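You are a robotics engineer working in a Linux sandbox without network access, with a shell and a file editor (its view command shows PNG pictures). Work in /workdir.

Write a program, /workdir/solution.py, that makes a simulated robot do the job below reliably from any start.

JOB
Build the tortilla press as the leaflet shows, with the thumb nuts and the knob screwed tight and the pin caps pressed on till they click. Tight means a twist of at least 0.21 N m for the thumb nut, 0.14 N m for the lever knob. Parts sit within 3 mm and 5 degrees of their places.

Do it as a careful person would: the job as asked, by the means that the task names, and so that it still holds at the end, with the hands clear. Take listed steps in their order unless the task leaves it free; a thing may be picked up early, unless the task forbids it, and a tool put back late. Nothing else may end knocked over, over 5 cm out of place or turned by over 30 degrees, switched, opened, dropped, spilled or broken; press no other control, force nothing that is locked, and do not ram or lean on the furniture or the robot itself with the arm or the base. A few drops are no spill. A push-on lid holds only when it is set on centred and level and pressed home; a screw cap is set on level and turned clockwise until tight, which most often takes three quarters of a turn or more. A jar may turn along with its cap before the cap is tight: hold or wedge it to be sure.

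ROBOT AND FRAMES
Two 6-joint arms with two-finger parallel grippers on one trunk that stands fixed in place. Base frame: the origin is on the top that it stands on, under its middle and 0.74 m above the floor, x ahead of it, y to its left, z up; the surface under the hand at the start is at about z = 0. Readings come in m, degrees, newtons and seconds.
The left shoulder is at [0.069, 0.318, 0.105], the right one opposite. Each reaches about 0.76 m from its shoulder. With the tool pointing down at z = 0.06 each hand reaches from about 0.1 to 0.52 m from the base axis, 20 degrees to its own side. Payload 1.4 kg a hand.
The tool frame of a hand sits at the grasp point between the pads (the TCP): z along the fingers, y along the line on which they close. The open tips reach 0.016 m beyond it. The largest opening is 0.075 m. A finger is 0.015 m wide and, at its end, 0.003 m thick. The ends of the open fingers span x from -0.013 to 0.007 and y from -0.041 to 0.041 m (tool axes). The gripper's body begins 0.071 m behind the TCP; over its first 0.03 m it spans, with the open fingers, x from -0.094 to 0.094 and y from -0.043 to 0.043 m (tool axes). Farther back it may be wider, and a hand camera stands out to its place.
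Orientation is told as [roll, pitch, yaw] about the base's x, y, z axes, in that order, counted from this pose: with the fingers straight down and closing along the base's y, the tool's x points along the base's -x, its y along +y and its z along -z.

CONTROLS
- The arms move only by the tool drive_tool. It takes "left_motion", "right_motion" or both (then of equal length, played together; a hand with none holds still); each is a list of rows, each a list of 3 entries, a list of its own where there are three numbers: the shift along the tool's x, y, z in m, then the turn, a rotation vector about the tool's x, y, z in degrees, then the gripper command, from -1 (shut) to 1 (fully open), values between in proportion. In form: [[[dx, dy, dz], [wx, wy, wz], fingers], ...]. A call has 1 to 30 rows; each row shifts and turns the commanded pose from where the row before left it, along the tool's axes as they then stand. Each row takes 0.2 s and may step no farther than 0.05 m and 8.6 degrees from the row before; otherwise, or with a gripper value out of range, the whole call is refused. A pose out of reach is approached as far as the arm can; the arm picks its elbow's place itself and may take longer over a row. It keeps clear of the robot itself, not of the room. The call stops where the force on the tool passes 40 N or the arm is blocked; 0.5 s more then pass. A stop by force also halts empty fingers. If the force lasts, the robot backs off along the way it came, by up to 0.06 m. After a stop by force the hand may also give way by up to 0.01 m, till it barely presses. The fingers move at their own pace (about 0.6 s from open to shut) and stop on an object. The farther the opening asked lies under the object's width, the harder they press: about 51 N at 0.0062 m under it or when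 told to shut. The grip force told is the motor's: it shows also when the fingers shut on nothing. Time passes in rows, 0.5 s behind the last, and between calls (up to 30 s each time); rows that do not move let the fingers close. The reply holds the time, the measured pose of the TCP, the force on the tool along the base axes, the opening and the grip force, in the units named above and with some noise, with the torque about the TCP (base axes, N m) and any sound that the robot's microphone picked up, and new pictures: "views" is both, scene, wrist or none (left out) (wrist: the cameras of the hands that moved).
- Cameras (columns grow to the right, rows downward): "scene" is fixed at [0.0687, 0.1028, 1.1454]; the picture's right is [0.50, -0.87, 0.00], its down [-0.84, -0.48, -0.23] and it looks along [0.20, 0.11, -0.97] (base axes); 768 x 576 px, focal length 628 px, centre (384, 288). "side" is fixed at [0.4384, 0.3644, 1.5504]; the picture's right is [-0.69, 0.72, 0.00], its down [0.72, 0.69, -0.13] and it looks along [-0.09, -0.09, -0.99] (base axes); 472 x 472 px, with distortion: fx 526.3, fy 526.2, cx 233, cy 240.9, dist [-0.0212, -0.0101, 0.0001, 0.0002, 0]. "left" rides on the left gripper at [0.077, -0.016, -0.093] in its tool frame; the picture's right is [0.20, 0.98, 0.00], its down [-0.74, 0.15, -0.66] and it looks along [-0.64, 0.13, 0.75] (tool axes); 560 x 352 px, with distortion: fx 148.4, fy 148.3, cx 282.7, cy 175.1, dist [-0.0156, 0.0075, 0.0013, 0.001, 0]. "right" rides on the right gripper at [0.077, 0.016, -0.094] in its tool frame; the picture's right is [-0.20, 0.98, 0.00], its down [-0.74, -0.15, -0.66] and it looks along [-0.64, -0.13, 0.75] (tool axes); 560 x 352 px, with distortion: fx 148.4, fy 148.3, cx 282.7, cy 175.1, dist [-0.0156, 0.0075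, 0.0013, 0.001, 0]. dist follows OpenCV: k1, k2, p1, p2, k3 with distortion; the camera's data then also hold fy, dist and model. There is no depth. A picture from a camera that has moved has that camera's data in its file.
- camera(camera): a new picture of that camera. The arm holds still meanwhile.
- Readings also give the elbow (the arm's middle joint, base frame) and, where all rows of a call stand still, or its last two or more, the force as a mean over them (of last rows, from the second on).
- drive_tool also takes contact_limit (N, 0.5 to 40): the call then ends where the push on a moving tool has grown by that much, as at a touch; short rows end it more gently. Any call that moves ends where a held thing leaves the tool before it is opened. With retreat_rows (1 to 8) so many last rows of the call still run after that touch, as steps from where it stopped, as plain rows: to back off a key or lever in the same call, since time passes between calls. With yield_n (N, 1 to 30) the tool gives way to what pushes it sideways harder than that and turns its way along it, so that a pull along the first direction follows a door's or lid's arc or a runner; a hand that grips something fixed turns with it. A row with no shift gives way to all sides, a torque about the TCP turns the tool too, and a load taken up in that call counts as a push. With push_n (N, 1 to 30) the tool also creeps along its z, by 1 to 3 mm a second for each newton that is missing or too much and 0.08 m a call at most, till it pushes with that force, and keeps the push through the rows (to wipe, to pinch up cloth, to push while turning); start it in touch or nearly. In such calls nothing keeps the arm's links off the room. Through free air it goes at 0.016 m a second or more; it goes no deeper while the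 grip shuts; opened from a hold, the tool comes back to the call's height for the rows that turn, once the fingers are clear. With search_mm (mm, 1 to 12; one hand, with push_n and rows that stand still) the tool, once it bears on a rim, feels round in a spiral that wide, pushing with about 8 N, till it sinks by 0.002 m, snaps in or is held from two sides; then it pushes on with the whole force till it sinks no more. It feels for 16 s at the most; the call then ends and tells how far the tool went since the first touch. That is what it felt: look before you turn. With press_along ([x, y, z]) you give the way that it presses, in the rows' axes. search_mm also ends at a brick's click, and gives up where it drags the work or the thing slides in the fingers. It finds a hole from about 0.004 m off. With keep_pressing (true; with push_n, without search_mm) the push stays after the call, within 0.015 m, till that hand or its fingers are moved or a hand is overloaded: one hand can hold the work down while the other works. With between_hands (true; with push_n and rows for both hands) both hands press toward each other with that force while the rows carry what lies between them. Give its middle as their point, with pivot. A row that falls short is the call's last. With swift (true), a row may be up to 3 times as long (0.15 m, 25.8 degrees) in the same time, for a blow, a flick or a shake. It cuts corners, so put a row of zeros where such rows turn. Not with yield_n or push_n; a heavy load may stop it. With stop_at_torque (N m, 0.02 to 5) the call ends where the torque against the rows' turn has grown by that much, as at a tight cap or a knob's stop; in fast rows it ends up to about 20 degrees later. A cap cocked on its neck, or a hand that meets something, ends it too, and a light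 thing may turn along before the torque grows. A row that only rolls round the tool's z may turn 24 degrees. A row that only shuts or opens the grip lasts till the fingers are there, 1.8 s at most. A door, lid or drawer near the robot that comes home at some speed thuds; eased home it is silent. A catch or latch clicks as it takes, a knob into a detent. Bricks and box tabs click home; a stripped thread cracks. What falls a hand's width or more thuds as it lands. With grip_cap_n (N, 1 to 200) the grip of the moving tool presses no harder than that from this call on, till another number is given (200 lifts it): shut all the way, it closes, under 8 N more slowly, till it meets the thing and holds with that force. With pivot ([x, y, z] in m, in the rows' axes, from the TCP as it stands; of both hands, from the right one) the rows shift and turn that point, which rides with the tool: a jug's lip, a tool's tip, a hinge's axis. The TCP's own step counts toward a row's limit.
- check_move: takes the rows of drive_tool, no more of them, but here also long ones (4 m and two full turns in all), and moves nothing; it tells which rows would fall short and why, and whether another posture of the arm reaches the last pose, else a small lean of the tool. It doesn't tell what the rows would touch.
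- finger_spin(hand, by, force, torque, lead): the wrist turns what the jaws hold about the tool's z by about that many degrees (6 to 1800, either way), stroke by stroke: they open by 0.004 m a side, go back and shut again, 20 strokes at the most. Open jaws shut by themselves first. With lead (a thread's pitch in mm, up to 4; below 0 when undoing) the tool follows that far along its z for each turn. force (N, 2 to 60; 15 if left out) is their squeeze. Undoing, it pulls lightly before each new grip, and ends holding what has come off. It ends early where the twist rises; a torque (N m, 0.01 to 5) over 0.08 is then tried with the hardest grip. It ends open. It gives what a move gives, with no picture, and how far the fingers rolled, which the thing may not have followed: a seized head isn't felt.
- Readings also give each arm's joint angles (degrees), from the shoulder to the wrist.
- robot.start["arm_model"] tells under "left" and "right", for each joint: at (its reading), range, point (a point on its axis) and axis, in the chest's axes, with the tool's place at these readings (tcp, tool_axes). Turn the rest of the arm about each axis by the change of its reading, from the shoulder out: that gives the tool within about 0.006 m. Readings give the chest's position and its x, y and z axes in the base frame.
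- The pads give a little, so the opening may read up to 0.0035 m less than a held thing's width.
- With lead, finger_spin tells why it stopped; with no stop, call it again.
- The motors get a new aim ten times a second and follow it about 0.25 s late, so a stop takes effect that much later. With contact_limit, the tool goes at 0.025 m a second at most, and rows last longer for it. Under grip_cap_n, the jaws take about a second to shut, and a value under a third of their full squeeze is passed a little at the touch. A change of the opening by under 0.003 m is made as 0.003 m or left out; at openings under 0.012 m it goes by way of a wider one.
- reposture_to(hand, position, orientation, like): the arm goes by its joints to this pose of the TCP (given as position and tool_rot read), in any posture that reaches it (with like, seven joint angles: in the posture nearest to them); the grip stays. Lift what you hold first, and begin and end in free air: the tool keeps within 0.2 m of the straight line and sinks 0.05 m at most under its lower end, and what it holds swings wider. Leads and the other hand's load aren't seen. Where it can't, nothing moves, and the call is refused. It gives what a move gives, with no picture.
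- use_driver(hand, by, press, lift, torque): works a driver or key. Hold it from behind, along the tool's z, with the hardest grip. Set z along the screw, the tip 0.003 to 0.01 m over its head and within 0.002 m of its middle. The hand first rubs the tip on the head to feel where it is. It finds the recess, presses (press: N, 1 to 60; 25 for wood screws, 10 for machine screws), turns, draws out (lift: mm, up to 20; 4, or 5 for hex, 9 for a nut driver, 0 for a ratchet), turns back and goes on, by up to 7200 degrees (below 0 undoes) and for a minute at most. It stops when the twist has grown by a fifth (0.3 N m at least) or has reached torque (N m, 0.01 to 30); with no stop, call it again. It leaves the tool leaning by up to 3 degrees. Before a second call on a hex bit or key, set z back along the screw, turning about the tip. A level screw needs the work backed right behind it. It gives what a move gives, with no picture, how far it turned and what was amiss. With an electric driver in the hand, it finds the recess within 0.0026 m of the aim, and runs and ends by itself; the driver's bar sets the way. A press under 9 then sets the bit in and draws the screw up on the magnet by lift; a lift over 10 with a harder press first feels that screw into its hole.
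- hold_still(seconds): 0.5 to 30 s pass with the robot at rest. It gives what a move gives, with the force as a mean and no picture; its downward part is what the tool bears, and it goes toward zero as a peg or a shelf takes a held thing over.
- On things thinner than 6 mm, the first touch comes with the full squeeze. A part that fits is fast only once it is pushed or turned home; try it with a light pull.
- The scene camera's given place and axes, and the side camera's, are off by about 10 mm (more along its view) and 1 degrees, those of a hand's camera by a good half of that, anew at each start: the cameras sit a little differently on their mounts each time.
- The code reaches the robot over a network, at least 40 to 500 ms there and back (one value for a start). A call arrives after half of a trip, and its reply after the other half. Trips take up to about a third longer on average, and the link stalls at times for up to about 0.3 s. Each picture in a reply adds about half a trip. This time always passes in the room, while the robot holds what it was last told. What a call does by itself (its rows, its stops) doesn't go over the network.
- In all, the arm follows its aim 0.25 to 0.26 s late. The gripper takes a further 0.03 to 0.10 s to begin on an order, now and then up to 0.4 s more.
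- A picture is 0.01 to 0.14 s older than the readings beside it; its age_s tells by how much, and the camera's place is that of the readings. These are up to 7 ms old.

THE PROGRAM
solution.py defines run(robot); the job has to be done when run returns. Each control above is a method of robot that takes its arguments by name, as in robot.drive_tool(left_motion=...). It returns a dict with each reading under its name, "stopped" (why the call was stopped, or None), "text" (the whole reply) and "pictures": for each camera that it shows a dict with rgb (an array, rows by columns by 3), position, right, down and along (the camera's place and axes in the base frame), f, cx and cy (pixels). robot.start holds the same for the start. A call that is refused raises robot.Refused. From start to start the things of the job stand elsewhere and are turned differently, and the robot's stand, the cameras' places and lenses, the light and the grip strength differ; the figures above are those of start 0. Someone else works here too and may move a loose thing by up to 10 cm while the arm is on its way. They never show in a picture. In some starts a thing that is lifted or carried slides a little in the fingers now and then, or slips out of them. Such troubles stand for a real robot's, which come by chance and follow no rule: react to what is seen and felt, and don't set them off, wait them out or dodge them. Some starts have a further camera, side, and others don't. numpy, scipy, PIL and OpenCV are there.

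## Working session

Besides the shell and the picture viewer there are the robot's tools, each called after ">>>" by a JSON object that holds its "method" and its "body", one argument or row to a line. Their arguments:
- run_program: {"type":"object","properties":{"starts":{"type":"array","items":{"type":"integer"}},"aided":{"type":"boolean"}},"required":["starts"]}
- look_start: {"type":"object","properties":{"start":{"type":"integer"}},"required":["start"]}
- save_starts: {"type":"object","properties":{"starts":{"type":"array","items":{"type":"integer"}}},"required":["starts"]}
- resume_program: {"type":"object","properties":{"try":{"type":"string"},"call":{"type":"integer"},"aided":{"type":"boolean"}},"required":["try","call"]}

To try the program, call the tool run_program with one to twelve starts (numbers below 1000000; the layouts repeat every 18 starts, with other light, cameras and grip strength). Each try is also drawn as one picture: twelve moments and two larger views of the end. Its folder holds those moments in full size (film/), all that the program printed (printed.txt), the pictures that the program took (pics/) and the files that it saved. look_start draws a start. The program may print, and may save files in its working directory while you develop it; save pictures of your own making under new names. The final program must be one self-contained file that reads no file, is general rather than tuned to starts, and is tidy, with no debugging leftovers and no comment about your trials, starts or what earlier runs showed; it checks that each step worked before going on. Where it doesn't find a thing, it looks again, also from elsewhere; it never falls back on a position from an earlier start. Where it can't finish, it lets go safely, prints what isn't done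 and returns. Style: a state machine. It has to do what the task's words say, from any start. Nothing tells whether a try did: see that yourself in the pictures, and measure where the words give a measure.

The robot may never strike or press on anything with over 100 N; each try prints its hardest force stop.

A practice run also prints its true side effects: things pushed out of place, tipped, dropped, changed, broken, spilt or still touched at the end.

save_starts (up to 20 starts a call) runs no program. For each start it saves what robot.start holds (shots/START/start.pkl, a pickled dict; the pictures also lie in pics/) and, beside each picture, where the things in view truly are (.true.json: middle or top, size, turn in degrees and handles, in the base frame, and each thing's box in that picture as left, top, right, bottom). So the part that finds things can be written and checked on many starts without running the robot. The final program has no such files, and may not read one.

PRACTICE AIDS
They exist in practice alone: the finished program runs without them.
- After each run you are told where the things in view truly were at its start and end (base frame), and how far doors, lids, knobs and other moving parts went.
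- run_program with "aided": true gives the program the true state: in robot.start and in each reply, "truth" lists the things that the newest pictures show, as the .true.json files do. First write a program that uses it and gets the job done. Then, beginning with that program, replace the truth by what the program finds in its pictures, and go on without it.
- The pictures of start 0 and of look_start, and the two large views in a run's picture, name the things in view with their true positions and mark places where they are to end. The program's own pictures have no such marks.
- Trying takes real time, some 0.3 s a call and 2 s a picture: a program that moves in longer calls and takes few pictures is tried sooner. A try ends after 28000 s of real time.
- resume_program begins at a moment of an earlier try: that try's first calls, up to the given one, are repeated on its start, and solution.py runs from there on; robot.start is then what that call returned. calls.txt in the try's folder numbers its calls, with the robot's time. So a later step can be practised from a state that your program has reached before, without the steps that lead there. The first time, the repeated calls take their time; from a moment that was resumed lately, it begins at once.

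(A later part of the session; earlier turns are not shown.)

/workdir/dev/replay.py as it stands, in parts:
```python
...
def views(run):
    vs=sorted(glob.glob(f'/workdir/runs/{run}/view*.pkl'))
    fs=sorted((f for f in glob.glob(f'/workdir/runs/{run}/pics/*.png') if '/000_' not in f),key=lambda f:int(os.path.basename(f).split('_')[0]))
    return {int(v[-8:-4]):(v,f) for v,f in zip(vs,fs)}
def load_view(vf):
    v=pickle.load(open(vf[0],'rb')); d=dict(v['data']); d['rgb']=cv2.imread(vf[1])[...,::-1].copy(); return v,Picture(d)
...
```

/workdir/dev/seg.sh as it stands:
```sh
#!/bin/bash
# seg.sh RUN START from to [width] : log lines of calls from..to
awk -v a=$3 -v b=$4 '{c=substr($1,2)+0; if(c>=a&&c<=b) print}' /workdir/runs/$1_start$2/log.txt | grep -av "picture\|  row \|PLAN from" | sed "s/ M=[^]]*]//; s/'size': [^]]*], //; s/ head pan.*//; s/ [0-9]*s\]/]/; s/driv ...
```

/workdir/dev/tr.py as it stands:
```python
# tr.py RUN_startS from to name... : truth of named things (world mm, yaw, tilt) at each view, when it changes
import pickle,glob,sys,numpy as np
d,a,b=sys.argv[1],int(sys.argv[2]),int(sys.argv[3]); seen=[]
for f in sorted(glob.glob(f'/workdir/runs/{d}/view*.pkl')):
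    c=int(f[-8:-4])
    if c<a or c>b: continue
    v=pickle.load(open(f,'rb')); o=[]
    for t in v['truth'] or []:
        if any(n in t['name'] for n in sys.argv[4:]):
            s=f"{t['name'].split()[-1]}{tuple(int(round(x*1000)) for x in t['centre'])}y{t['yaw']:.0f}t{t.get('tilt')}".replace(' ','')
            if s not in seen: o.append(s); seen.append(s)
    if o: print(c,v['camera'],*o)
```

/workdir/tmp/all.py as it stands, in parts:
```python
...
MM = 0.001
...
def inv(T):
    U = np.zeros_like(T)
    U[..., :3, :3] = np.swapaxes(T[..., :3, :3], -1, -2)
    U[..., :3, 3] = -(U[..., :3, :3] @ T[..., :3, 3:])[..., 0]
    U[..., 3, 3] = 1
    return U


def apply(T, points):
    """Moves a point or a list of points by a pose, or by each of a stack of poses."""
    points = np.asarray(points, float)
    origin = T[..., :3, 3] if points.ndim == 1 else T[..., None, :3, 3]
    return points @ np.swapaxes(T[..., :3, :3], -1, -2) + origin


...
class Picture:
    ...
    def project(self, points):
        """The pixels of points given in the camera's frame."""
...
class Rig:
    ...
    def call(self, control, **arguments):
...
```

>>> {"method": "run_program", "body": {
  "starts": [36,38,40,42,44,46,48,50],
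  "aided": true
}}

```text
start 36: the program ran to its end; ended at 592 s after 245 calls; force stops 0; side effects: none; picture: runs/046_start36/film.png
truly, at the start (base frame, m): press base middle [0.37, 0.25, 0.021], turned -91.0 degrees; hinge bracket middle [0.162, 0.366, 0.025], turned -104.0 degrees; lever bracket middle [0.341, -0.159, 0.046], turned -69.0 degrees; pressing plate middle [0.347, 0.669, 0.031], turned -42.0 degrees; pivot pin middle [0.359, 0.415, 0.011], turned 58.0 degrees; wear pad middle [0.125, -0.096, 0.009], turned -30.0 degrees; press lever middle [0.53, -0.119, 0.017], turned -110.0 degrees; pivot pin middle [0.414, 0.44, 0.011], turned 58.0 degrees; thumb nut middle [0.142, 0.226, 0.008], turned -70.0 degrees; thumb nut middle [0.489, 0.38, 0.008], turned -109.0 degrees; thumb nut middle [0.274, 0.102, 0.008], turned -142.0 degrees; thumb nut middle [0.338, 0.037, 0.008], turned 151.0 degrees; pin cap middle [0.459, 0.111, 0.011], turned -25.0 degrees; pin cap middle [0.358, 0.126, 0.011], turned -25.0 degrees; lever knob middle [0.086, 0.078, 0.017], turned -128.0 degrees; pin rest middle [0.391, 0.418, 0.007], turned -66.0 degrees
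truly, at the end (base frame, m): press base middle [0.37, 0.25, 0.021], turned -91.0 degrees; hinge bracket middle [0.162, 0.366, 0.025], turned -104.0 degrees; lever bracket middle [0.341, -0.159, 0.046], turned -69.0 degrees; pressing plate middle [0.347, 0.669, 0.031], turned -42.0 degrees; pivot pin middle [0.359, 0.415, 0.011], turned 52.0 degrees; wear pad middle [0.125, -0.096, 0.009], turned -30.0 degrees; press lever middle [0.53, -0.119, 0.017], turned -110.0 degrees; pivot pin middle [0.17, 0.514, 0.008], turned 76.0 degrees; thumb nut middle [0.142, 0.226, 0.008], turned -70.0 degrees; thumb nut middle [0.489, 0.38, 0.008], turned -109.0 degrees; thumb nut middle [0.274, 0.102, 0.008], turned -142.0 degrees; thumb nut middle [0.273, -0.029, 0.008], turned 159.0 degrees; pin cap middle [0.459, 0.111, 0.011], turned -25.0 degrees; pin cap middle [0.333, 0.035, 0.011], turned -44.0 degrees; lever knob middle [0.201, -0.054, 0.017], turned 46.0 degrees; pin rest middle [0.391, 0.418, 0.007], turned -66.0 degrees

start 38: the program ran to its end; ended at 209 s after 77 calls; force stops 0; side effects: none; picture: runs/046_start38/film.png
truly, at the start (base frame, m): press base middle [0.382, 0.164, 0.021], turned -89.0 degrees; hinge bracket middle [0.159, 0.399, 0.025], turned -73.0 degrees; lever bracket middle [0.156, 0.111, 0.046], turned -82.0 degrees; pressing plate middle [0.445, 0.494, 0.031], turned -98.0 degrees; pivot pin middle [0.296, 0.312, 0.011], turned 42.0 degrees; wear pad middle [0.487, -0.115, 0.009], turned 86.0 degrees; press lever middle [0.212, -0.158, 0.017], turned -122.0 degrees; pivot pin middle [0.356, 0.32, 0.011], turned 42.0 degrees; thumb nut middle [0.289, -0.015, 0.008], turned 81.0 degrees; thumb nut middle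 [0.488, 0.315, 0.008], turned 30.0 degrees; thumb nut middle [0.084, 0.149, 0.008], turned 67.0 degrees; thumb nut middle [0.492, -0.247, 0.008], turned 59.0 degrees; pin cap middle [0.445, 0.025, 0.011], turned -3.0 degrees; pin cap middle [0.417, -0.041, 0.011], turned -16.0 degrees; lever knob middle [0.567, -0.136, 0.017], turned -39.0 degrees; pin rest middle [0.328, 0.305, 0.007], turned -82.0 degrees
truly, at the end (base frame, m): press base middle [0.382, 0.164, 0.021], turned -89.0 degrees; hinge bracket middle [0.159, 0.399, 0.025], turned -73.0 degrees; lever bracket middle [0.156, 0.111, 0.046], turned -82.0 degrees; pressing plate middle [0.445, 0.494, 0.031], turned -98.0 degrees; pivot pin middle [0.266, 0.58, 0.035], turned 47.0 degrees; wear pad middle [0.487, -0.115, 0.009], turned 86.0 degrees; press lever middle [0.212, -0.158, 0.017], turned -122.0 degrees; pivot pin middle [0.356, 0.32, 0.011], turned 40.0 degrees; thumb nut middle [0.289, -0.015, 0.008], turned 81.0 degrees; thumb nut middle [0.488, 0.315, 0.008], turned 30.0 degrees; thumb nut middle [0.084, 0.149, 0.008], turned 67.0 degrees; thumb nut middle [0.492, -0.247, 0.008], turned 59.0 degrees; pin cap middle [0.071, 0.84, 0.011], turned -79.0 degrees; pin cap middle [0.417, -0.041, 0.011], turned -16.0 degrees; lever knob middle [0.567, -0.136, 0.017], turned -39.0 degrees

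start 40: the program ran to its end; ended at 442 s after 162 calls; force stops 0; side effects: none; picture: runs/046_start40/film.png
truly, at the start (base frame, m): press base middle [0.365, 0.055, 0.021], turned -90.0 degrees; hinge bracket middle [0.225, 0.415, 0.025], turned 111.0 degrees; lever bracket middle [0.156, -0.19, 0.046], turned -176.0 degrees; pressing plate middle [0.489, 0.477, 0.031], turned 1.0 degrees; pivot pin middle [0.428, 0.251, 0.011], turned 21.0 degrees; wear pad middle [0.372, -0.251, 0.009], turned -128.0 degrees; press lever middle [0.372, -0.432, 0.017], turned 69.0 degrees; pivot pin middle [0.487, 0.238, 0.011], turned 21.0 degrees; thumb nut middle [0.113, 0.098, 0.008], turned 131.0 degrees; thumb nut middle [0.399, -0.151, 0.008], turned -117.0 degrees; thumb nut middle [0.2, -0.133, 0.008], turned -106.0 degrees; thumb nut middle [0.516, -0.252, 0.008], turned 173.0 degrees; pin cap middle [0.231, -0.089, 0.011], turned -30.0 degrees; pin cap middle [0.306, -0.087, 0.011], turned -23.0 degrees; lever knob middle [0.458, -0.12, 0.017], turned 1.0 degrees; pin rest middle [0.455, 0.234, 0.007], turned -103.0 degrees
truly, at the end (base frame, m): press base middle [0.365, 0.055, 0.021], turned -90.0 degrees; hinge bracket middle [0.294, 0.353, 0.025], turned 118.0 degrees; lever bracket middle [0.156, -0.19, 0.046], turned -176.0 degrees; pressing plate middle [0.489, 0.477, 0.031], turned 1.0 degrees; pivot pin middle [0.428, 0.251, 0.011], turned 21.0 degrees; wear pad middle [0.232, -0.499, 0.009], turned -139.0 degrees; press lever middle [0.168, 0.113, 0.017], turned 178.0 degrees; pivot pin middle [0.487, 0.238, 0.011], turned 21.0 degrees; thumb nut middle [0.372, 0.674, 0.013], turned -133.0 degrees; thumb nut middle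 [0.399, -0.151, 0.008], turned -117.0 degrees; thumb nut middle [0.2, -0.133, 0.008], turned -106.0 degrees; thumb nut middle [0.516, -0.252, 0.008], turned 173.0 degrees; pin cap middle [0.231, -0.089, 0.011], turned -30.0 degrees; pin cap middle [0.306, -0.087, 0.011], turned -23.0 degrees; lever knob middle [0.458, -0.12, 0.017], turned 1.0 degrees

start 42: the program ran to its end; ended at 587 s after 228 calls; force stops 0; side effects: none; picture: runs/046_start42/film.png
truly, at the start (base frame, m): press base middle [0.365, -0.045, 0.021], turned -90.0 degrees; hinge bracket middle [0.098, 0.13, 0.025], turned -179.0 degrees; lever bracket middle [0.339, -0.306, 0.046], turned 89.0 degrees; pressing plate middle [0.545, 0.386, 0.031], turned -18.0 degrees; pivot pin middle [0.315, 0.15, 0.011], turned 30.0 degrees; wear pad middle [0.203, -0.248, 0.009], turned -31.0 degrees; press lever middle [0.323, -0.529, 0.017], turned 67.0 degrees; pivot pin middle [0.375, 0.147, 0.011], turned 30.0 degrees; thumb nut middle [0.332, 0.293, 0.008], turned -10.0 degrees; thumb nut middle [0.449, 0.118, 0.008], turned -14.0 degrees; thumb nut middle [0.449, -0.247, 0.008], turned 88.0 degrees; thumb nut middle [0.561, -0.43, 0.008], turned -166.0 degrees; pin cap middle [0.289, -0.215, 0.011], turned -31.0 degrees; pin cap middle [0.404, -0.182, 0.011], turned -35.0 degrees; lever knob middle [0.458, -0.41, 0.017], turned -22.0 degrees; pin rest middle [0.344, 0.137, 0.007], turned -93.0 degrees
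truly, at the end (base frame, m): press base middle [0.365, -0.045, 0.021], turned -90.0 degrees; hinge bracket middle [0.098, 0.13, 0.025], turned -179.0 degrees; lever bracket middle [0.24, 0.165, 0.046], turned -95.0 degrees; pressing plate middle [0.545, 0.386, 0.031], turned -18.0 degrees; pivot pin middle [0.315, 0.15, 0.011], turned 30.0 degrees; wear pad middle [0.203, -0.248, 0.009], turned -31.0 degrees; press lever middle [0.116, -0.045, 0.017], turned -175.0 degrees; pivot pin middle [0.375, 0.147, 0.011], turned 30.0 degrees; thumb nut middle [0.458, 0.456, 0.008], turned -114.0 degrees; thumb nut middle [0.449, 0.118, 0.008], turned -14.0 degrees; thumb nut middle [0.439, -0.57, 0.013], turned -179.0 degrees; thumb nut middle [0.561, -0.43, 0.008], turned -166.0 degrees; pin cap middle [0.289, -0.215, 0.011], turned -31.0 degrees; pin cap middle [0.404, -0.182, 0.011], turned -35.0 degrees; lever knob middle [0.458, -0.41, 0.017], turned -22.0 degrees

start 44: the program ran to its end; ended at 633 s after 258 calls; force stops 0; side effects: none; picture: runs/046_start44/film.png
truly, at the start (base frame, m): press base middle [0.349, 0.255, 0.021], turned -90.0 degrees; hinge bracket middle [0.259, 0.54, 0.025], turned -141.0 degrees; lever bracket middle [0.086, 0.119, 0.046], turned -77.0 degrees; pressing plate middle [0.533, 0.668, 0.031], turned -109.0 degrees; pivot pin middle [0.361, 0.42, 0.011], turned 37.0 degrees; wear pad middle [0.433, -0.176, 0.009], turned -176.0 degrees; press lever middle [0.608, -0.11, 0.017], turned 32.0 degrees; pivot pin middle [0.421, 0.423, 0.011], turned 37.0 degrees; thumb nut middle [0.258, 0.426, 0.008], turned -168.0 degrees; thumb nut middle [0.499, 0.421, 0.008], turned 150.0 degrees; thumb nut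 middle [0.455, 0.041, 0.008], turned -146.0 degrees; thumb nut middle [0.287, 0.019, 0.008], turned -173.0 degrees; pin cap middle [0.352, 0.086, 0.011], turned -43.0 degrees; pin cap middle [0.462, 0.087, 0.011], turned -10.0 degrees; lever knob middle [0.395, 0.039, 0.017], turned -85.0 degrees; pin rest middle [0.391, 0.41, 0.007], turned -87.0 degrees
truly, at the end (base frame, m): press base middle [0.349, 0.255, 0.021], turned -90.0 degrees; hinge bracket middle [0.259, 0.54, 0.025], turned -141.0 degrees; lever bracket middle [0.266, -0.144, 0.046], turned -156.0 degrees; pressing plate middle [0.533, 0.668, 0.031], turned -109.0 degrees; pivot pin middle [0.361, 0.42, 0.011], turned 37.0 degrees; wear pad middle [0.433, -0.176, 0.009], turned -176.0 degrees; press lever middle [0.608, -0.11, 0.017], turned 32.0 degrees; pivot pin middle [0.421, 0.423, 0.011], turned 37.0 degrees; thumb nut middle [0.258, 0.426, 0.008], turned -168.0 degrees; thumb nut middle [0.499, 0.421, 0.008], turned 150.0 degrees; thumb nut middle [0.455, 0.041, 0.008], turned -146.0 degrees; thumb nut middle [0.372, -0.137, 0.008], turned -86.0 degrees; pin cap middle [0.352, 0.086, 0.011], turned -43.0 degrees; pin cap middle [0.391, 0.618, 0.009], turned -50.0 degrees; lever knob middle [0.277, 0.084, 0.017], turned 21.0 degrees; pin rest middle [0.391, 0.41, 0.007], turned -87.0 degrees

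start 46: the program ran to its end; ended at 412 s after 157 calls; force stops 0; side effects: none; picture: runs/046_start46/film.png
truly, at the start (base frame, m): press base middle [0.366, -0.062, 0.021], turned -87.0 degrees; hinge bracket middle [0.166, 0.148, 0.025], turned -10.0 degrees; lever bracket middle [0.301, -0.291, 0.046], turned 161.0 degrees; pressing plate middle [0.452, 0.365, 0.031], turned -91.0 degrees; pivot pin middle [0.34, 0.143, 0.011], turned 25.0 degrees; wear pad middle [0.478, -0.22, 0.009], turned 44.0 degrees; press lever middle [0.513, -0.47, 0.017], turned -95.0 degrees; pivot pin middle [0.4, 0.134, 0.011], turned 25.0 degrees; thumb nut middle [0.135, 0.069, 0.008], turned 135.0 degrees; thumb nut middle [0.459, 0.176, 0.008], turned 128.0 degrees; thumb nut middle [0.144, 0.009, 0.008], turned -35.0 degrees; thumb nut middle [0.376, -0.397, 0.008], turned -141.0 degrees; pin cap middle [0.266, -0.218, 0.011], turned -37.0 degrees; pin cap middle [0.329, -0.197, 0.011], turned -14.0 degrees; lever knob middle [0.633, -0.35, 0.017], turned -97.0 degrees; pin rest middle [0.369, 0.127, 0.007], turned -98.0 degrees
truly, at the end (base frame, m): press base middle [0.366, -0.062, 0.021], turned -87.0 degrees; hinge bracket middle [0.166, 0.148, 0.025], turned -10.0 degrees; lever bracket middle [0.301, -0.291, 0.046], turned 161.0 degrees; pressing plate middle [0.452, 0.365, 0.031], turned -91.0 degrees; pivot pin middle [0.22, 0.402, 0.008], turned 66.0 degrees; wear pad middle [0.478, -0.22, 0.009], turned 44.0 degrees; press lever middle [0.513, -0.47, 0.017], turned -95.0 degrees; pivot pin middle [0.4, 0.134, 0.011], turned 25.0 degrees; thumb nut middle [0.135, 0.069, 0.008], turned 135.0 degrees; thumb nut middle [0.459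, 0.176, 0.008], turned 128.0 degrees; thumb nut middle [0.144, 0.009, 0.008], turned -35.0 degrees; thumb nut middle [0.376, -0.397, 0.008], turned -141.0 degrees; pin cap middle [0.386, -0.547, 0.011], turned 32.0 degrees; pin cap middle [0.329, -0.197, 0.011], turned -14.0 degrees; lever knob middle [0.158, -0.069, 0.017], turned 43.0 degrees

start 48: the program ran to its end; ended at 194 s after 69 calls; force stops 0; side effects: none; picture: runs/046_start48/film.png
truly, at the start (base frame, m): press base middle [0.342, -0.045, 0.021], turned -93.0 degrees; hinge bracket middle [0.226, 0.353, 0.025], turned 53.0 degrees; lever bracket middle [0.438, -0.538, 0.046], turned -158.0 degrees; pressing plate middle [0.482, 0.38, 0.031], turned -18.0 degrees; pivot pin middle [0.37, 0.155, 0.011], turned 16.0 degrees; wear pad middle [0.326, -0.314, 0.009], turned -24.0 degrees; press lever middle [0.275, -0.386, 0.017], turned 94.0 degrees; pivot pin middle [0.427, 0.137, 0.011], turned 16.0 degrees; thumb nut middle [0.089, 0.065, 0.008], turned -152.0 degrees; thumb nut middle [0.17, 0.203, 0.008], turned 25.0 degrees; thumb nut middle [0.258, -0.203, 0.008], turned 146.0 degrees; thumb nut middle [0.481, -0.291, 0.008], turned -74.0 degrees; pin cap middle [0.341, -0.249, 0.011], turned -43.0 degrees; pin cap middle [0.337, -0.208, 0.011], turned -15.0 degrees; lever knob middle [0.136, -0.216, 0.017], turned -91.0 degrees; pin rest middle [0.395, 0.135, 0.007], turned -108.0 degrees
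truly, at the end (base frame, m): press base middle [0.342, -0.045, 0.021], turned -93.0 degrees; hinge bracket middle [0.226, 0.353, 0.025], turned 53.0 degrees; lever bracket middle [0.438, -0.538, 0.046], turned -158.0 degrees; pressing plate middle [0.482, 0.38, 0.031], turned -18.0 degrees; pivot pin middle [0.37, 0.155, 0.011], turned 14.0 degrees; wear pad middle [0.326, -0.314, 0.009], turned -24.0 degrees; press lever middle [0.275, -0.386, 0.017], turned 94.0 degrees; pivot pin middle [0.115, 0.09, 0.008], turned 107.0 degrees; thumb nut middle [0.17, 0.203, 0.008], turned 25.0 degrees; thumb nut middle [0.258, -0.203, 0.008], turned 146.0 degrees; thumb nut middle [0.481, -0.291, 0.008], turned -74.0 degrees; pin cap middle [0.341, -0.249, 0.011], turned -43.0 degrees; pin cap middle [0.337, -0.208, 0.011], turned -15.0 degrees; lever knob middle [0.136, -0.216, 0.017], turned -91.0 degrees

start 50: the program ran to its end; ended at 694 s after 277 calls; force stops 0; side effects: none; picture: runs/046_start50/film.png
truly, at the start (base frame, m): press base middle [0.369, 0.242, 0.021], turned -90.0 degrees; hinge bracket middle [0.145, 0.527, 0.025], turned -135.0 degrees; lever bracket middle [0.332, -0.095, 0.046], turned -147.0 degrees; pressing plate middle [0.389, 0.592, 0.031], turned -74.0 degrees; pivot pin middle [0.31, 0.404, 0.011], turned 41.0 degrees; wear pad middle [0.294, 0.063, 0.009], turned 93.0 degrees; press lever middle [0.55, -0.182, 0.017], turned 163.0 degrees; pivot pin middle [0.37, 0.411, 0.011], turned 41.0 degrees; thumb nut middle [0.074, 0.169, 0.008], turned -68.0 degrees; thumb nut middle [0.423, 0.407, 0.008], turned 44.0 degrees; thumb nut middle [0.171, 0.367, 0.008], turned 93.0 degrees; thumb nut middle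 [0.178, 0.182, 0.008], turned 18.0 degrees; pin cap middle [0.415, 0.063, 0.011], turned -36.0 degrees; pin cap middle [0.424, 0.107, 0.011], turned 2.0 degrees; lever knob middle [0.183, 0.101, 0.017], turned -73.0 degrees; pin rest middle [0.341, 0.397, 0.007], turned -83.0 degrees
truly, at the end (base frame, m): press base middle [0.369, 0.242, 0.021], turned -90.0 degrees; hinge bracket middle [0.204, 0.552, 0.025], turned 117.0 degrees; lever bracket middle [0.424, -0.096, 0.046], turned -72.0 degrees; pressing plate middle [0.389, 0.592, 0.031], turned -74.0 degrees; pivot pin middle [0.31, 0.404, 0.011], turned 41.0 degrees; wear pad middle [0.294, 0.063, 0.009], turned 93.0 degrees; press lever middle [0.126, -0.026, 0.017], turned -169.0 degrees; pivot pin middle [0.37, 0.411, 0.011], turned 41.0 degrees; thumb nut middle [0.074, 0.169, 0.008], turned -68.0 degrees; thumb nut middle [0.216, -0.015, 0.008], turned -120.0 degrees; thumb nut middle [0.171, 0.367, 0.008], turned 93.0 degrees; thumb nut middle [0.178, 0.182, 0.008], turned 18.0 degrees; pin cap middle [0.415, 0.063, 0.011], turned -36.0 degrees; pin cap middle [0.424, 0.107, 0.011], turned 2.0 degrees; lever knob middle [0.247, 0.101, 0.017], turned -78.0 degrees; pin rest middle [0.341, 0.397, 0.007], turned -83.0 degrees
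```

```bash
cd /workdir; for s in 36 38 40 42 44 46 48 50; do echo "== $s"; grep -E "DROP|RESULT|TRUTH|TROUBLE|SKIP|STATE (hand_over|set_down)|Error|ABORT" runs/046_start$s/log.txt | cut -c1-150; done
```

```text
== 36
[118 285s] DROP nut [262.27 -22.34  95.95] tilt 36
[129 308s] RESULT nut upright [[262.0, 103.0, 8.0], [473.0, 385.0, 8.0], [127.0, 225.0, 8.0], [262.0, -28.0, 8.0]]
[131 312s] TRUTH [([142.0, 226.0, 8.0], 0), ([489.0, 380.0, 8.0], 0), ([274.0, 102.0, 8.0], 0), ([273.0, -29.0, 8.0], 0)]
[143 344s] DROP knob [ 321.17 -313.86  102.37] tilt 37
[166 388s] STATE hand_over knob
[180 425s] STATE set_down knob
[195 465s] RESULT knob upright [[190.0, -54.0, 17.0]]
[197 472s] TRUTH [([201.0, -54.0, 17.0], 0)]
[208 498s] DROP cap [186.38  41.95 101.7 ] tilt 47
[224 542s] RESULT cap upright [[447.0, 116.0, 11.0], [323.0, 34.0, 9.0]]
[226 548s] TRUTH [([459.0, 111.0, 11.0], 90), ([333.0, 35.0, 11.0], 90)]
[239 581s] DROP pin [174.18 523.68  93.3 ] tilt 30
    try: job.run(job.recover); L('RESULT',kind,'FAILED')
KeyError: 'base'
== 38
[52 151s] DROP cap [214.85 695.18 100.97] tilt 19
[59 162s] RESULT cap upright [[420.0, -41.0, 11.0]]
[60 162s] TRUTH [([71.0, 840.0, 11.0], 90), ([417.0, -41.0, 11.0], 90)]
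[71 197s] DROP pin [263.27 560.14 104.91] tilt 65
    try: job.run(job.recover); L('RESULT',kind,'FAILED')
KeyError: 'base'
== 40
[54 155s] DROP pad [ 223.69 -482.86   97.89] tilt 26
[65 180s] RESULT pad upright [[232.0, -487.0, 9.0]]
[67 184s] TRUTH [([232.0, -499.0, 9.0], 0)]
[70 191s] SKIP hinge
[80 220s] DROP nut [263.76 510.39  93.81] tilt 60
[87 233s] RESULT nut upright [[515.0, -239.0, 8.0], [398.0, -138.0, 8.0], [200.0, -121.0, 8.0]]
[88 233s] TRUTH [([372.0, 674.0, 13.0], 90), ([399.0, -151.0, 8.0], 0), ([200.0, -133.0, 8.0], 0), ([516.0, -252.0, 8.0], 0)]
[100 267s] DROP lever [ 464.95 -353.6   108.97] tilt 17
[131 352s] STATE hand_over lever
[146 400s] STATE set_down lever
[160 434s] RESULT lever upright [[167.0, 126.0, 17.0]]
[162 441s] TRUTH [([168.0, 113.0, 17.0], 0)]
== 42
[50 139s] DROP nut [350.06 441.45  94.67] tilt 51
[62 168s] RESULT nut upright [[456.0, 120.0, 8.0], [458.0, -245.0, 8.0], [571.0, -427.0, 8.0], [463.0, 459.0, 8.0]]
[63 168s] TRUTH [([458.0, 456.0, 8.0], 180), ([449.0, 118.0, 8.0], 0), ([449.0, -247.0, 8.0], 0), ([561.0, -430.0, 8.0], 0)]
[73 191s] DROP lever [ 213.88 -481.15  103.88] tilt 35
[96 243s] STATE hand_over lever
[112 292s] STATE set_down lever
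[128 335s] RESULT lever upright [[122.0, -43.0, 17.0]]
[130 342s] TRUTH [([116.0, -45.0, 17.0], 0)]
[140 366s] DROP fork [ 346.95 -456.53  132.19] tilt 21
[162 413s] STATE hand_over lever bracket
[178 460s] STATE set_down lever bracket
[197 511s] RESULT fork upright [[252.0, 167.0, 46.0]]
[200 520s] TRUTH [([240.0, 165.0, 46.0], 0)]
[210 545s] DROP nut [ 318.53 -467.48   95.98] tilt 27
[227 586s] RESULT nut upright [[455.0, 120.0, 8.0], [570.0, -427.0, 8.0], [462.0, 459.0, 8.0], [447.0, -562.0, 14.0]]
[228 586s] TRUTH [([458.0, 456.0, 8.0], 180), ([449.0, 118.0, 8.0], 0), ([439.0, -570.0, 13.0], 90), ([561.0, -430.0, 8.0], 0)]
== 44
[74 186s] DROP fork [169.06 585.58 118.64] tilt 48
[110 268s] STATE hand_over lever bracket
[127 316s] STATE set_down lever bracket
[142 347s] RESULT fork upright [[269.0, -144.0, 46.0]]
[144 351s] TRUTH [([266.0, -144.0, 46.0], 0)]
[155 380s] DROP nut [243.21   9.11  91.62] tilt 71
[171 419s] RESULT nut upright [[457.0, 41.0, 8.0], [258.0, 426.0, 8.0], [499.0, 422.0, 8.0], [375.0, -138.0, 8.0]]
[173 426s] TRUTH [([258.0, 426.0, 8.0], 0), ([499.0, 421.0, 8.0], 0), ([455.0, 41.0, 8.0], 0), ([372.0, -137.0, 8.0], 180)]
[186 461s] DROP knob [ 276.77 -330.84  105.19] tilt 29
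[207 505s] STATE hand_over knob
[222 548s] STATE set_down knob
[236 579s] RESULT knob upright [[278.0, 84.0, 17.0]]
[238 586s] TRUTH [([277.0, 84.0, 17.0], 0)]
[250 620s] DROP cap [195.33 659.27 100.66] tilt 22
[257 632s] RESULT cap upright [[353.0, 86.0, 11.0]]
[258 632s] TRUTH [([352.0, 86.0, 11.0], 90), ([391.0, 618.0, 9.0], 0)]
== 46
[64 175s] DROP knob [ 233.18 -448.4   103.97] tilt 50
[88 228s] STATE hand_over knob
[103 273s] STATE set_down knob
[118 314s] RESULT knob upright [[158.0, -65.0, 17.0]]
[121 323s] TRUTH [([158.0, -69.0, 17.0], 0)]
[133 359s] DROP cap [ 248.1  -568.52   99.46] tilt 62
[140 372s] RESULT cap upright [[330.0, -191.0, 11.0]]
[141 372s] TRUTH [([386.0, -547.0, 11.0], 90), ([329.0, -197.0, 11.0], 90)]
[151 399s] DROP pin [201.23 429.29  93.15] tilt 36
    try: job.run(job.recover); L('RESULT',kind,'FAILED')
KeyError: 'base'
== 48
[62 177s] DROP pin [198.34 127.38 100.4 ] tilt 31
    try: job.run(job.recover); L('RESULT',kind,'FAILED')
KeyError: 'base'
== 50
[57 137s] DROP hinge [180.96 562.05 113.39] tilt 22
[70 160s] RESULT hinge upright [[193.0, 560.0, 25.0]]
[72 165s] TRUTH [([204.0, 552.0, 25.0], 0)]
[83 193s] DROP nut [199.8  -47.52  97.52] tilt 41
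[97 230s] RESULT nut upright [[161.0, 374.0, 8.0], [169.0, 188.0, 8.0], [65.0, 175.0, 8.0], [209.0, -9.0, 8.0]]
[99 236s] TRUTH [([74.0, 169.0, 8.0], 0), ([216.0, -15.0, 8.0], 0), ([171.0, 367.0, 8.0], 0), ([178.0, 182.0, 8.0], 0)]
[111 269s] DROP lever [ 276.92 -274.67  101.92] tilt 28
[136 327s] STATE hand_over lever
[152 370s] STATE set_down lever
[166 405s] RESULT lever upright [[120.0, -20.0, 17.0]]
[168 411s] TRUTH [([126.0, -26.0, 17.0], 0)]
[180 444s] DROP fork [ 389.82 -224.32  133.69] tilt 15
[257 636s] STATE set_down lever bracket
[275 688s] RESULT fork upright [[419.0, -88.0, 46.0]]
[277 694s] TRUTH [([424.0, -96.0, 46.0], 0)]
```

```bash
cd /workdir; for s in 36 42 44 50; do echo "== $s"; grep -E "DROP|RESULT|LIE|TROUBLE|SKIP|MOVE" runs/046_start$s/log.txt | cut -c1-130; done; bash dev/seg.sh 046 50 180 258 150 | grep -E "STATE|SCAN|FORGET|MOVE" | head -50
```

```text
== 36
[118 285s] DROP nut [262.27 -22.34  95.95] tilt 36
[127 304s] LIE True nut 0 [24.04 13.25 -1.43 -7.12] el 30 d 194 0.2s
[129 308s] RESULT nut upright [[262.0, 103.0, 8.0], [473.0, 385.0, 8.0], [127.0, 225.0, 8.0], [262.0, -28.0, 8.0]]
[143 344s] DROP knob [ 321.17 -313.86  102.37] tilt 37
[154 363s] LIE True knob 1 [ 9.85 37.26  1.68  8.81] el 30 d 198 0.3s
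[156 368s] MOVE right 4.09 relay [ 475.71 -343.62   17.3 ] way [0. 0. 1.] grip [  -1.   -0.   13.  -13.   -2. -165.] 3.7s
[190 447s] LIE False knob 0 [0. 0. 0. 0.] el 62 d 947 0.0s
[193 460s] LIE True knob 0 [32.75 -4.43  1.55 -2.29] el 30 d 195 0.2s
[195 465s] RESULT knob upright [[190.0, -54.0, 17.0]]
[208 498s] DROP cap [186.38  41.95 101.7 ] tilt 47
[217 521s] LIE True cap 1 [2.86 5.83] el 31 d 177 0.2s
[219 526s] LIE True cap 0 [6.03 2.96] el 29 d 172 0.1s
[222 537s] LIE True cap 1 [ 6.07 10.92] el 31 d 194 0.1s
[224 542s] LIE True cap 1 [ 5.65 15.19] el 31 d 185 0.2s
[224 542s] RESULT cap upright [[447.0, 116.0, 11.0], [323.0, 34.0, 9.0]]
[239 581s] DROP pin [174.18 523.68  93.3 ] tilt 30
    try: job.run(job.recover); L('RESULT',kind,'FAILED')
== 42
[50 139s] DROP nut [350.06 441.45  94.67] tilt 51
[59 159s] LIE True nut 0 [12.62 -5.32 -3.16  0.  ] el 33 d 181 0.2s
[62 168s] RESULT nut upright [[456.0, 120.0, 8.0], [458.0, -245.0, 8.0], [571.0, -427.0, 8.0], [463.0, 459.0, 8.0]]
[73 191s] DROP lever [ 213.88 -481.15  103.88] tilt 35
[80 202s] LIE False nut 1 [0. 0. 0. 0.] el 55 d 1376 0.0s
[82 208s] LIE False nut 1 [0. 0. 0. 0.] el 15 d 859 0.0s
[84 212s] LIE True lever 1 [ 82.37 194.62 189.  ] el 26 d 240 0.5s
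[84 212s] LIE False nut 1 [0. 0. 0. 0.] el 8 d 794 0.0s
[86 218s] LIE True lever 1 [151.95 328.37 319.  ] el 30 d 249 0.5s
[86 218s] LIE False nut 1 [0. 0. 0. 0.] el 8 d 979 0.0s
[87 222s] MOVE right 4.09 relay [ 241.42 -502.56   14.31] way [0. 0. 1.] grip [-30.  -8.  11. -90.   0.  -0.] 5.8s
[121 310s] LIE False lever 0 [0. 0. 0.] el 80 d 1130 0.0s
[121 310s] LIE False nut 1 [0. 0. 0. 0.] el 55 d 1377 0.0s
[126 330s] LIE True lever 0 [127.99  72.08  95.84] el 26 d 238 0.5s
[126 330s] LIE False nut 1 [0. 0. 0. 0.] el 9 d 747 0.0s
[128 335s] LIE False nut 1 [0. 0. 0. 0.] el 14 d 777 0.0s
[128 335s] RESULT lever upright [[122.0, -43.0, 17.0]]
[140 366s] DROP fork [ 346.95 -456.53  132.19] tilt 21
[147 377s] LIE False nut 1 [0. 0. 0. 0.] el 55 d 1377 0.0s
[149 384s] LIE False nut 1 [0. 0. 0. 0.] el 18 d 931 0.0s
[151 388s] LIE True fork 1 [  0.   111.36] el 35 d 219 0.3s
[151 388s] LIE False nut 1 [0. 0. 0. 0.] el 8 d 941 0.0s
[153 392s] LIE False nut 1 [0. 0. 0. 0.] el 12 d 818 0.0s
[153 392s] MOVE right 4.11 relay [ 422.61 -462.26   16.4 ] way [0. 0. 1.] grip [-6.  0. 44.  0. 81. -0.] 3.8s
[188 480s] LIE False fork 0 [0. 0.] el 68 d 1167 0.0s
[188 480s] LIE False nut 1 [0. 0. 0. 0.] el 55 d 1377 0.0s
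[190 485s] LIE True fork 1 [ 0.   48.03] el 37 d 262 0.2s
[190 485s] LIE False nut 1 [0. 0. 0. 0.] el 20 d 489 0.0s
[192 490s] LIE False nut 1 [0. 0. 0. 0.] el 19 d 524 0.0s
[195 503s] LIE False nut 1 [0. 0. 0. 0.] el 34 d 414 0.0s
[197 511s] LIE True fork 0 [ -8.69 -29.29] el 35 d 220 0.3s
[197 511s] LIE False nut 1 [0. 0. 0. 0.] el 19 d 505 0.0s
[197 511s] RESULT fork upright [[252.0, 167.0, 46.0]]
[210 545s] DROP nut [ 318.53 -467.48   95.98] tilt 27
[217 557s] LIE False nut 1 [0. 0. 0. 0.] el 55 d 1376 0.0s
[219 564s] LIE True nut 1 [14.54 25.41 -6.86  0.  ] el 32 d 187 0.2s
[219 564s] LIE False nut 2 [0. 0. 0. 0.] el 5 d 1025 0.0s
[221 569s] LIE False nut 2 [0. 0. 0. 0.] el 8 d 917 0.0s
[224 578s] LIE True nut 3 [-2.62 -4.37  3.44  4.2 ] el 31 d 185 0.2s
[226 582s] LIE True nut 2 [-4.26  0.13  9.72  4.28] el 31 d 186 0.2s
[227 586s] RESULT nut upright [[455.0, 120.0, 8.0], [570.0, -427.0, 8.0], [462.0, 459.0, 8.0], [447.0, -562.0, 14.0]]
== 44
[74 186s] DROP fork [169.06 585.58 118.64] tilt 48
[95 230s] LIE False fork 1 [0. 0.] el 35 d 217 0.1s
[97 235s] LIE False fork 1 [0. 0.] el 35 d 218 0.2s
[98 238s] MOVE left 4.28 relay [228.23 593.78  16.85] way [-0.14  0.04  0.99] grip [-6.  0. 44. -0. 81.  0.] 10.4s
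[113 278s]    see fork MOVED 0.39/562 0.65/576 0.65/576 d [ 3.  -0.  -0.4 -0.  -3.1  0. ] sd [0.22 0.17 0.17 0.11 0.2  0.19] 0.42s
[138 337s] LIE False fork 0 [0. 0.] el 56 d 706 0.0s
[140 342s] LIE True fork 0 [132.36  -5.32] el 35 d 215 0.3s
[142 347s] RESULT fork upright [[269.0, -144.0, 46.0]]
[155 380s] DROP nut [243.21   9.11  91.62] tilt 71
[164 399s] LIE True nut 1 [24.28 25.68 -4.8   0.24] el 32 d 184 0.3s
[166 404s] LIE False nut 1 [24.28 25.68 -4.8   0.24] el 34 d 196 0.1s
[169 416s] LIE True nut 1 [44.5  48.42 -6.06 -2.75] el 30 d 187 0.2s
[171 419s] LIE True nut 1 [65.65 73.81 -8.27 -7.7 ] el 31 d 184 0.3s
[171 419s] RESULT nut upright [[457.0, 41.0, 8.0], [258.0, 426.0, 8.0], [499.0, 422.0, 8.0], [375.0, -138.0, 8.0]]
[186 461s] DROP knob [ 276.77 -330.84  105.19] tilt 29
[195 478s] LIE True knob 1 [ 9.35 40.   -9.88 -8.41] el 31 d 187 0.2s
[197 482s] MOVE right 4.06 relay [ 372.49 -337.57   17.55] way [-0.01  0.    1.  ] grip [  0.   0.  13.   0.  -0. 180.] 3.5s
[232 570s] LIE False knob 0 [0. 0. 0. 0.] el 59 d 718 0.0s
[234 574s] LIE True knob 0 [29.81 -4.67  8.93  3.7 ] el 32 d 188 0.2s
[236 579s] RESULT knob upright [[278.0, 84.0, 17.0]]
[250 620s] DROP cap [195.33 659.27 100.66] tilt 22
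[257 632s] RESULT cap upright [[353.0, 86.0, 11.0]]
== 50
[8 15s]    see cap MOVED 0.31/31 0.31/31 0.52/40 d [  0.6  -0.5  -0.    0.    0.  -78.5] sd [2.92 2.84 1.21 0.22 0.24 7.18] 0.11s
[57 137s] DROP hinge [180.96 562.05 113.39] tilt 22
[68 156s] LIE True hinge 0 [55.18  1.96] el 34 d 231 0.3s
[70 160s] RESULT hinge upright [[193.0, 560.0, 25.0]]
[83 193s] DROP nut [199.8  -47.52  97.52] tilt 41
[92 214s] LIE True nut 0 [19.14 14.39  4.71 -0.82] el 32 d 198 0.2s
[94 218s] LIE True nut 0 [43.23 29.63 -0.15 -3.71] el 32 d 198 0.2s
[97 230s] RESULT nut upright [[161.0, 374.0, 8.0], [169.0, 188.0, 8.0], [65.0, 175.0, 8.0], [209.0, -9.0, 8.0]]
[111 269s] DROP lever [ 276.92 -274.67  101.92] tilt 28
[120 284s] LIE True lever 1 [34.92 83.28 79.88] el 27 d 247 0.4s
[122 288s] LIE True lever 1 [ 52.45 149.26 138.37] el 30 d 257 0.5s
[125 299s] MOVE right 4.11 relay [ 313.86 -266.69   14.47] way [0. 0. 1.] grip [-30.   8.  11.  90.  -0.  -0.] 4.5s
[161 387s] LIE False lever 0 [0. 0. 0.] el 72 d 1187 0.0s
[164 400s] LIE True lever 0 [110.16  49.42  47.25] el 27 d 248 0.5s
[166 405s] RESULT lever upright [[120.0, -20.0, 17.0]]
[180 444s] DROP fork [ 389.82 -224.32  133.69] tilt 15
[238 586s] LIE False fork 1 [0. 0.] el 36 d 230 0.0s
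[240 590s] LIE False fork 1 [0. 0.] el 25 d 228 0.1s
[243 600s] LIE True fork 1 [ 0.   89.35] el 34 d 235 0.3s
[245 606s] MOVE left 1.06 relay [ 412.06 -116.69   16.09] way [0. 0. 1.] grip [ -4.   0.  49. 166.   0.  69.] 35.7s
[266 654s] LIE False fork 0 [0. 0.] el 62 d 1251 0.0s
[270 673s] LIE False fork 0 [0. 0.] el 35 d 231 0.1s
[272 677s] LIE True fork 0 [ 91.25 -21.72] el 26 d 230 0.3s
[275 688s] RESULT fork upright [[419.0, -88.0, 46.0]]
[180] FORGET fork [389.82 -224.32 133.69]
[183] STATE recover lever bracket
[186] STATE choose lever bracket
[187] SCAN found [] missing [fork] 1.6s
[189] SCAN found [] missing [fork] 0.6s
[192] SCAN found [] missing [fork] 0.3s
[194] SCAN found [] missing [fork] 1.4s
[195] SCAN found [] missing [fork] 0.9s
[197] SCAN found [] missing [fork] 0.6s
[198] SCAN found [] missing [fork] 1.0s
[199] SCAN found [] missing [fork] 1.0s
[202] SCAN found [] missing [fork] 0.5s
[203] SCAN found [] missing [fork] 1.3s
[204] SCAN found [] missing [fork] 0.9s
[206] SCAN found [] missing [fork] 0.8s
[208] SCAN found [] missing [fork] 1.0s
[209] SCAN found [] missing [fork] 1.3s
[210] SCAN found [] missing [fork] 0.9s
[212] SCAN found [] missing [fork] 0.8s
[213] SCAN found [] missing [fork] 1.4s
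[214] SCAN found [] missing [fork] 0.9s
[216] SCAN found [] missing [fork] 0.5s
[217] SCAN found [] missing [fork] 1.3s
[218] SCAN found [] missing [fork] 0.9s
[221] SCAN found [] missing [fork] 0.8s
[223] SCAN found [] missing [fork] 0.2s
[224] SCAN found [] missing [fork] 1.5s
[225] SCAN found [] missing [fork] 1.0s
[227] SCAN found [] missing [fork] 0.7s
[228] SCAN found [] missing [fork] 1.2s
[229] SCAN found [] missing [fork] 0.9s
[231] SCAN found [] missing [fork] 0.9s
[232] SCAN found [] missing [fork] 1.4s
[233] SCAN found [] missing [fork] 1.0s
[235] SCAN found [(fork, [391.0, -197.0])] missing [] 0.8s
[238] SCAN found [] missing [] 0.4s
[240] FORGET fork [396.73 -204.79 15.91]
[240] SCAN found [] missing [] 0.8s
[243] FORGET fork [411.83 -116.26 16.16]
[243] SCAN found [] missing [] 0.5s
[245] SCAN found [] missing [] 0.7s
[245] MOVE left 1.06 relay [412.06 -116.69 16.09] way [0. 0. 1.] grip [-4. 0. 49. 166. 0. 69.] 35.7s
[245] STATE fetch lever bracket
[257] STATE put_away lever bracket
[257] STATE set_down lever bracket
```

```bash
cd /workdir/dev; export OMP_NUM_THREADS=1; cat > t_crop.py <<'E'
# t_crop.py RUN x y call... : enlarged crops about a world point
from replay import *
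run=sys.argv[1]; vs=views(run); ims=[]
for spec in sys.argv[2:]:
    c,x,y=map(int,spec.split(',')); v,p=load_view(vs[c]); C=v['arms'][v['camera']][2]; u=p.project(apply(inv(C),np.array([x,y,10])*MM))
    im=cv2.getRectSubPix(p.rgb,(50,50),(float(u[0]),float(u[1]))); ims.append(cv2.resize(im,None,fx=7,fy=7,interpolation=cv2.INTER_CUBIC)[...,::-1])
cv2.imwrite('/workdir/tmp/a.png',np.hstack(ims))
E
python t_crop.py 046_start36 217,323,34 219,323,34 222,323,34 224,323,34; python tr.py 046_start36 205 230 cap; sed -n 224,232p ../src/s02*; sed -n 120,231p ../src/s03*
```

```text
207 left cap(459,111,11)y-25t90 cap(359,126,43)y142t90
215 scene cap(333,35,11)y-44t90
def draw_cap():
    """Its mouth faces +y."""
    shape = Shape().prism(octagon(22), -CAP_HALF, CAP_HALF, "y", fillet=0.9)
    return shape.circle(5.2, (0, 0), CAP_HALF, 1, "y")


def draw_rest():
    shape = Shape().prism(oblong(-45, 45, -12, 12), 0.7, 8, unseen=(1,))
    for a, b in ((-45, -33.5), (-26.5, 26.5), (33.5, 45)):
        bend = np.maximum(2 * here - before - after, 1e-6)
        offsets = steps[3:-3] + np.clip(0.25 * (after - before) / bend, -0.5, 0.5)
        best = np.argsort(-strength, axis=1)[:, :4]
        dimness = np.clip(140 / (profile[:, :, 0].mean(1, keepdims=True) + 20), 1, 3)
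        return np.take_along_axis(offsets, best, 1), np.take_along_axis(strength, best, 1) * dimness

    def edge_maps(self, blur):
        """For eight directions, how near each pixel is to an edge running that way."""
        if blur not in self.maps:
            gx, gy = (cv2.Sobel(self.colours, cv2.CV_32F, *d) / 8 for d in ((1, 0), (0, 1)))
            xx, xy, yy = (cv2.GaussianBlur((a * b).sum(2), (0, 0), 0.8)
                          for a, b in ((gx, gx), (gx, gy), (gy, gy)))
            width = 2 * (blur // 2) + 1
            maps = []
            for angle in np.arange(8) * np.pi / 4:
                power = (xx - yy) * float(np.cos(angle)) + 2 * xy * float(np.sin(angle)) - 0.4 * (xx + yy)
                edge = np.maximum(np.sqrt(np.maximum(power, 0) / 0.6) - 1.5, 0)
                edge /= edge + 6
                near = cv2.GaussianBlur(cv2.dilate(edge, np.ones((width, width))), (0, 0), blur * 0.6)
                maps.append(near - 0.7 * cv2.blur(edge, (6 * width + 1, 6 * width + 1)))
            self.maps[blur] = np.array(maps)
        return self.maps[blur]

    def rough_scores(self, points, tangents, poses, blur):
        """How well edge points meet the picture's edges under each of many poses."""
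        maps, scores = self.edge_maps(blur), []
        for some in np.array_split(poses, 1 + len(poses) * len(points) // 40000):
            placed = apply(some, points)
            pixels = self.project(placed)
            along = self.project(placed + tangents @ np.swapaxes(some[:, :3, :3], 1, 2) * 1e-4) - pixels
            direction = np.rint(np.arctan2(along[..., 0], -along[..., 1]) / np.pi * 8).astype(int) % 8
            shown = self.shows(placed, pixels, 1)
            cells = np.rint(pixels).astype(int) * shown[..., None]
            scores.append((maps[direction, cells[..., 1], cells[..., 0]] * shown).mean(1))
        return np.concatenate(scores)


def match_edges(offsets, strengths, expected, sigma):
    """For each point, the miss to its likeliest edge and how good that match is."""
    misses = offsets - expected[:, None]
    quality = strengths / (strengths + 20) * np.exp(-0.5 * (misses / sigma) ** 2)
    best = quality.argmax(1)[:, None]
    return np.take_along_axis(misses, best, 1)[:, 0], np.take_along_axis(quality, best, 1)[:, 0]


def refine(picture, shape, T, prior, hidden, offset):
    """Pulls the shape, at T @ twist(offset) in the camera's frame, onto the picture's edges."""
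    stiffness = np.linalg.inv(prior)
    for reach, sigmas in FIT_ROUNDS:
        U = T @ twist(offset)
        chosen, weights = picture.outline(shape, U, hidden)
        if len(chosen) < 8:
            return None
        points = apply(U, shape.rounded(chosen, inv(U)[:3, 3]))
        pixels = picture.project(points)
        normals = picture.across(points, shape.tangents[chosen] @ U[:3, :3].T)
        motion = picture.motion(points, normals) @ adjoint(U)
        motion[:, :3] = motion[:, :3] @ twist(offset)[:3, :3].T
        pairs = cKDTree(pixels).query_pairs(3.0, output_type="ndarray")
        a, b = pairs.T
        beside = np.abs(((pixels[a] - pixels[b]) * normals[a]).sum(1)) > 0.5
        crowded = np.unique(pairs[beside & (np.abs((normals[a] * normals[b]).sum(1)) > 0.92)])
        weights[crowded] *= 0.2
        peaks = picture.edge_peaks(pixels, normals, shape.kinds[chosen] == LINE, reach)
        step, crispness = np.zeros(6), shape.crispness(chosen, inv(U)[:3, 3])
        for sigma in np.repeat(sigmas, 2):
            misses, quality = match_edges(*peaks, motion @ step, sigma)
            trust = weights * crispness * quality / max(sigma, 1) ** 2 / (1 + weights.sum() / 600)
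            information = motion.T @ (motion * trust[:, None])
            step += np.linalg.solve(information + stiffness,
                                    motion.T @ (trust * misses) - stiffness @ (offset + step))
        offset = offset + step
    quality = match_edges(*peaks, motion @ step, 0.8)[1]
    return Fit(offset, information, (information + stiffness) @ offset,
               weights @ quality / weights.sum(), weights.sum())


def first_guesses(picture, shape, T, prior, hidden):
    """Offsets to refine from: where the prior is wide, the best of a grid laid over it."""
    chosen = picture.outline(shape, T, hidden, gap=3)[0]
    if len(chosen) < 5:
        return []
    chosen = chosen[::1 + len(chosen) // 90]
    root = np.linalg.cholesky(prior)
    _, pixels, axes = np.linalg.svd(picture.sensitivity(shape, T, chosen) @ root / np.sqrt(len(chosen)), False)
    if pixels[0] < 1.5:
        return [np.zeros(6)]
    for blur in (2, 3, 4, 6, 8, 12):
        counts = np.floor(3.2 * pixels / blur / 0.9).astype(int)
        if np.prod(2 * counts + 1) < 9000:
            break
    trials = grid(*(np.arange(-n, n + 1) * 0.9 * blur / max(p, 1e-3) for n, p in zip(counts, pixels)))
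    trials = trials[norm(trials) < 3.8]
    offsets = trials @ axes @ root.T
    scores = picture.rough_scores(shape.points[chosen], shape.tangents[chosen], T @ twist(offsets), blur)
    scores -= 0.003 * norm(trials) ** 2
    guesses = []
    while len(guesses) < 3 and scores.max() > -1:
        best = scores.argmax()
        guesses.append(offsets[best])
        scores[norm((trials - trials[best]) * pixels) < 2 * blur] = -9
    return guesses


def fit_shape(picture, shape, T, prior, hidden):
    """The best fit of a shape near T, or None where too little of it is in view."""
    guesses = first_guesses(picture, shape, T, prior, hidden)
    fits = [refine(picture, shape, T, prior, hidden, guess) for guess in guesses]
    return max(filter(None, fits), default=None,
               key=lambda fit: fit.score - 0.004 * fit.offset @ np.linalg.solve(prior, fit.offset))
```

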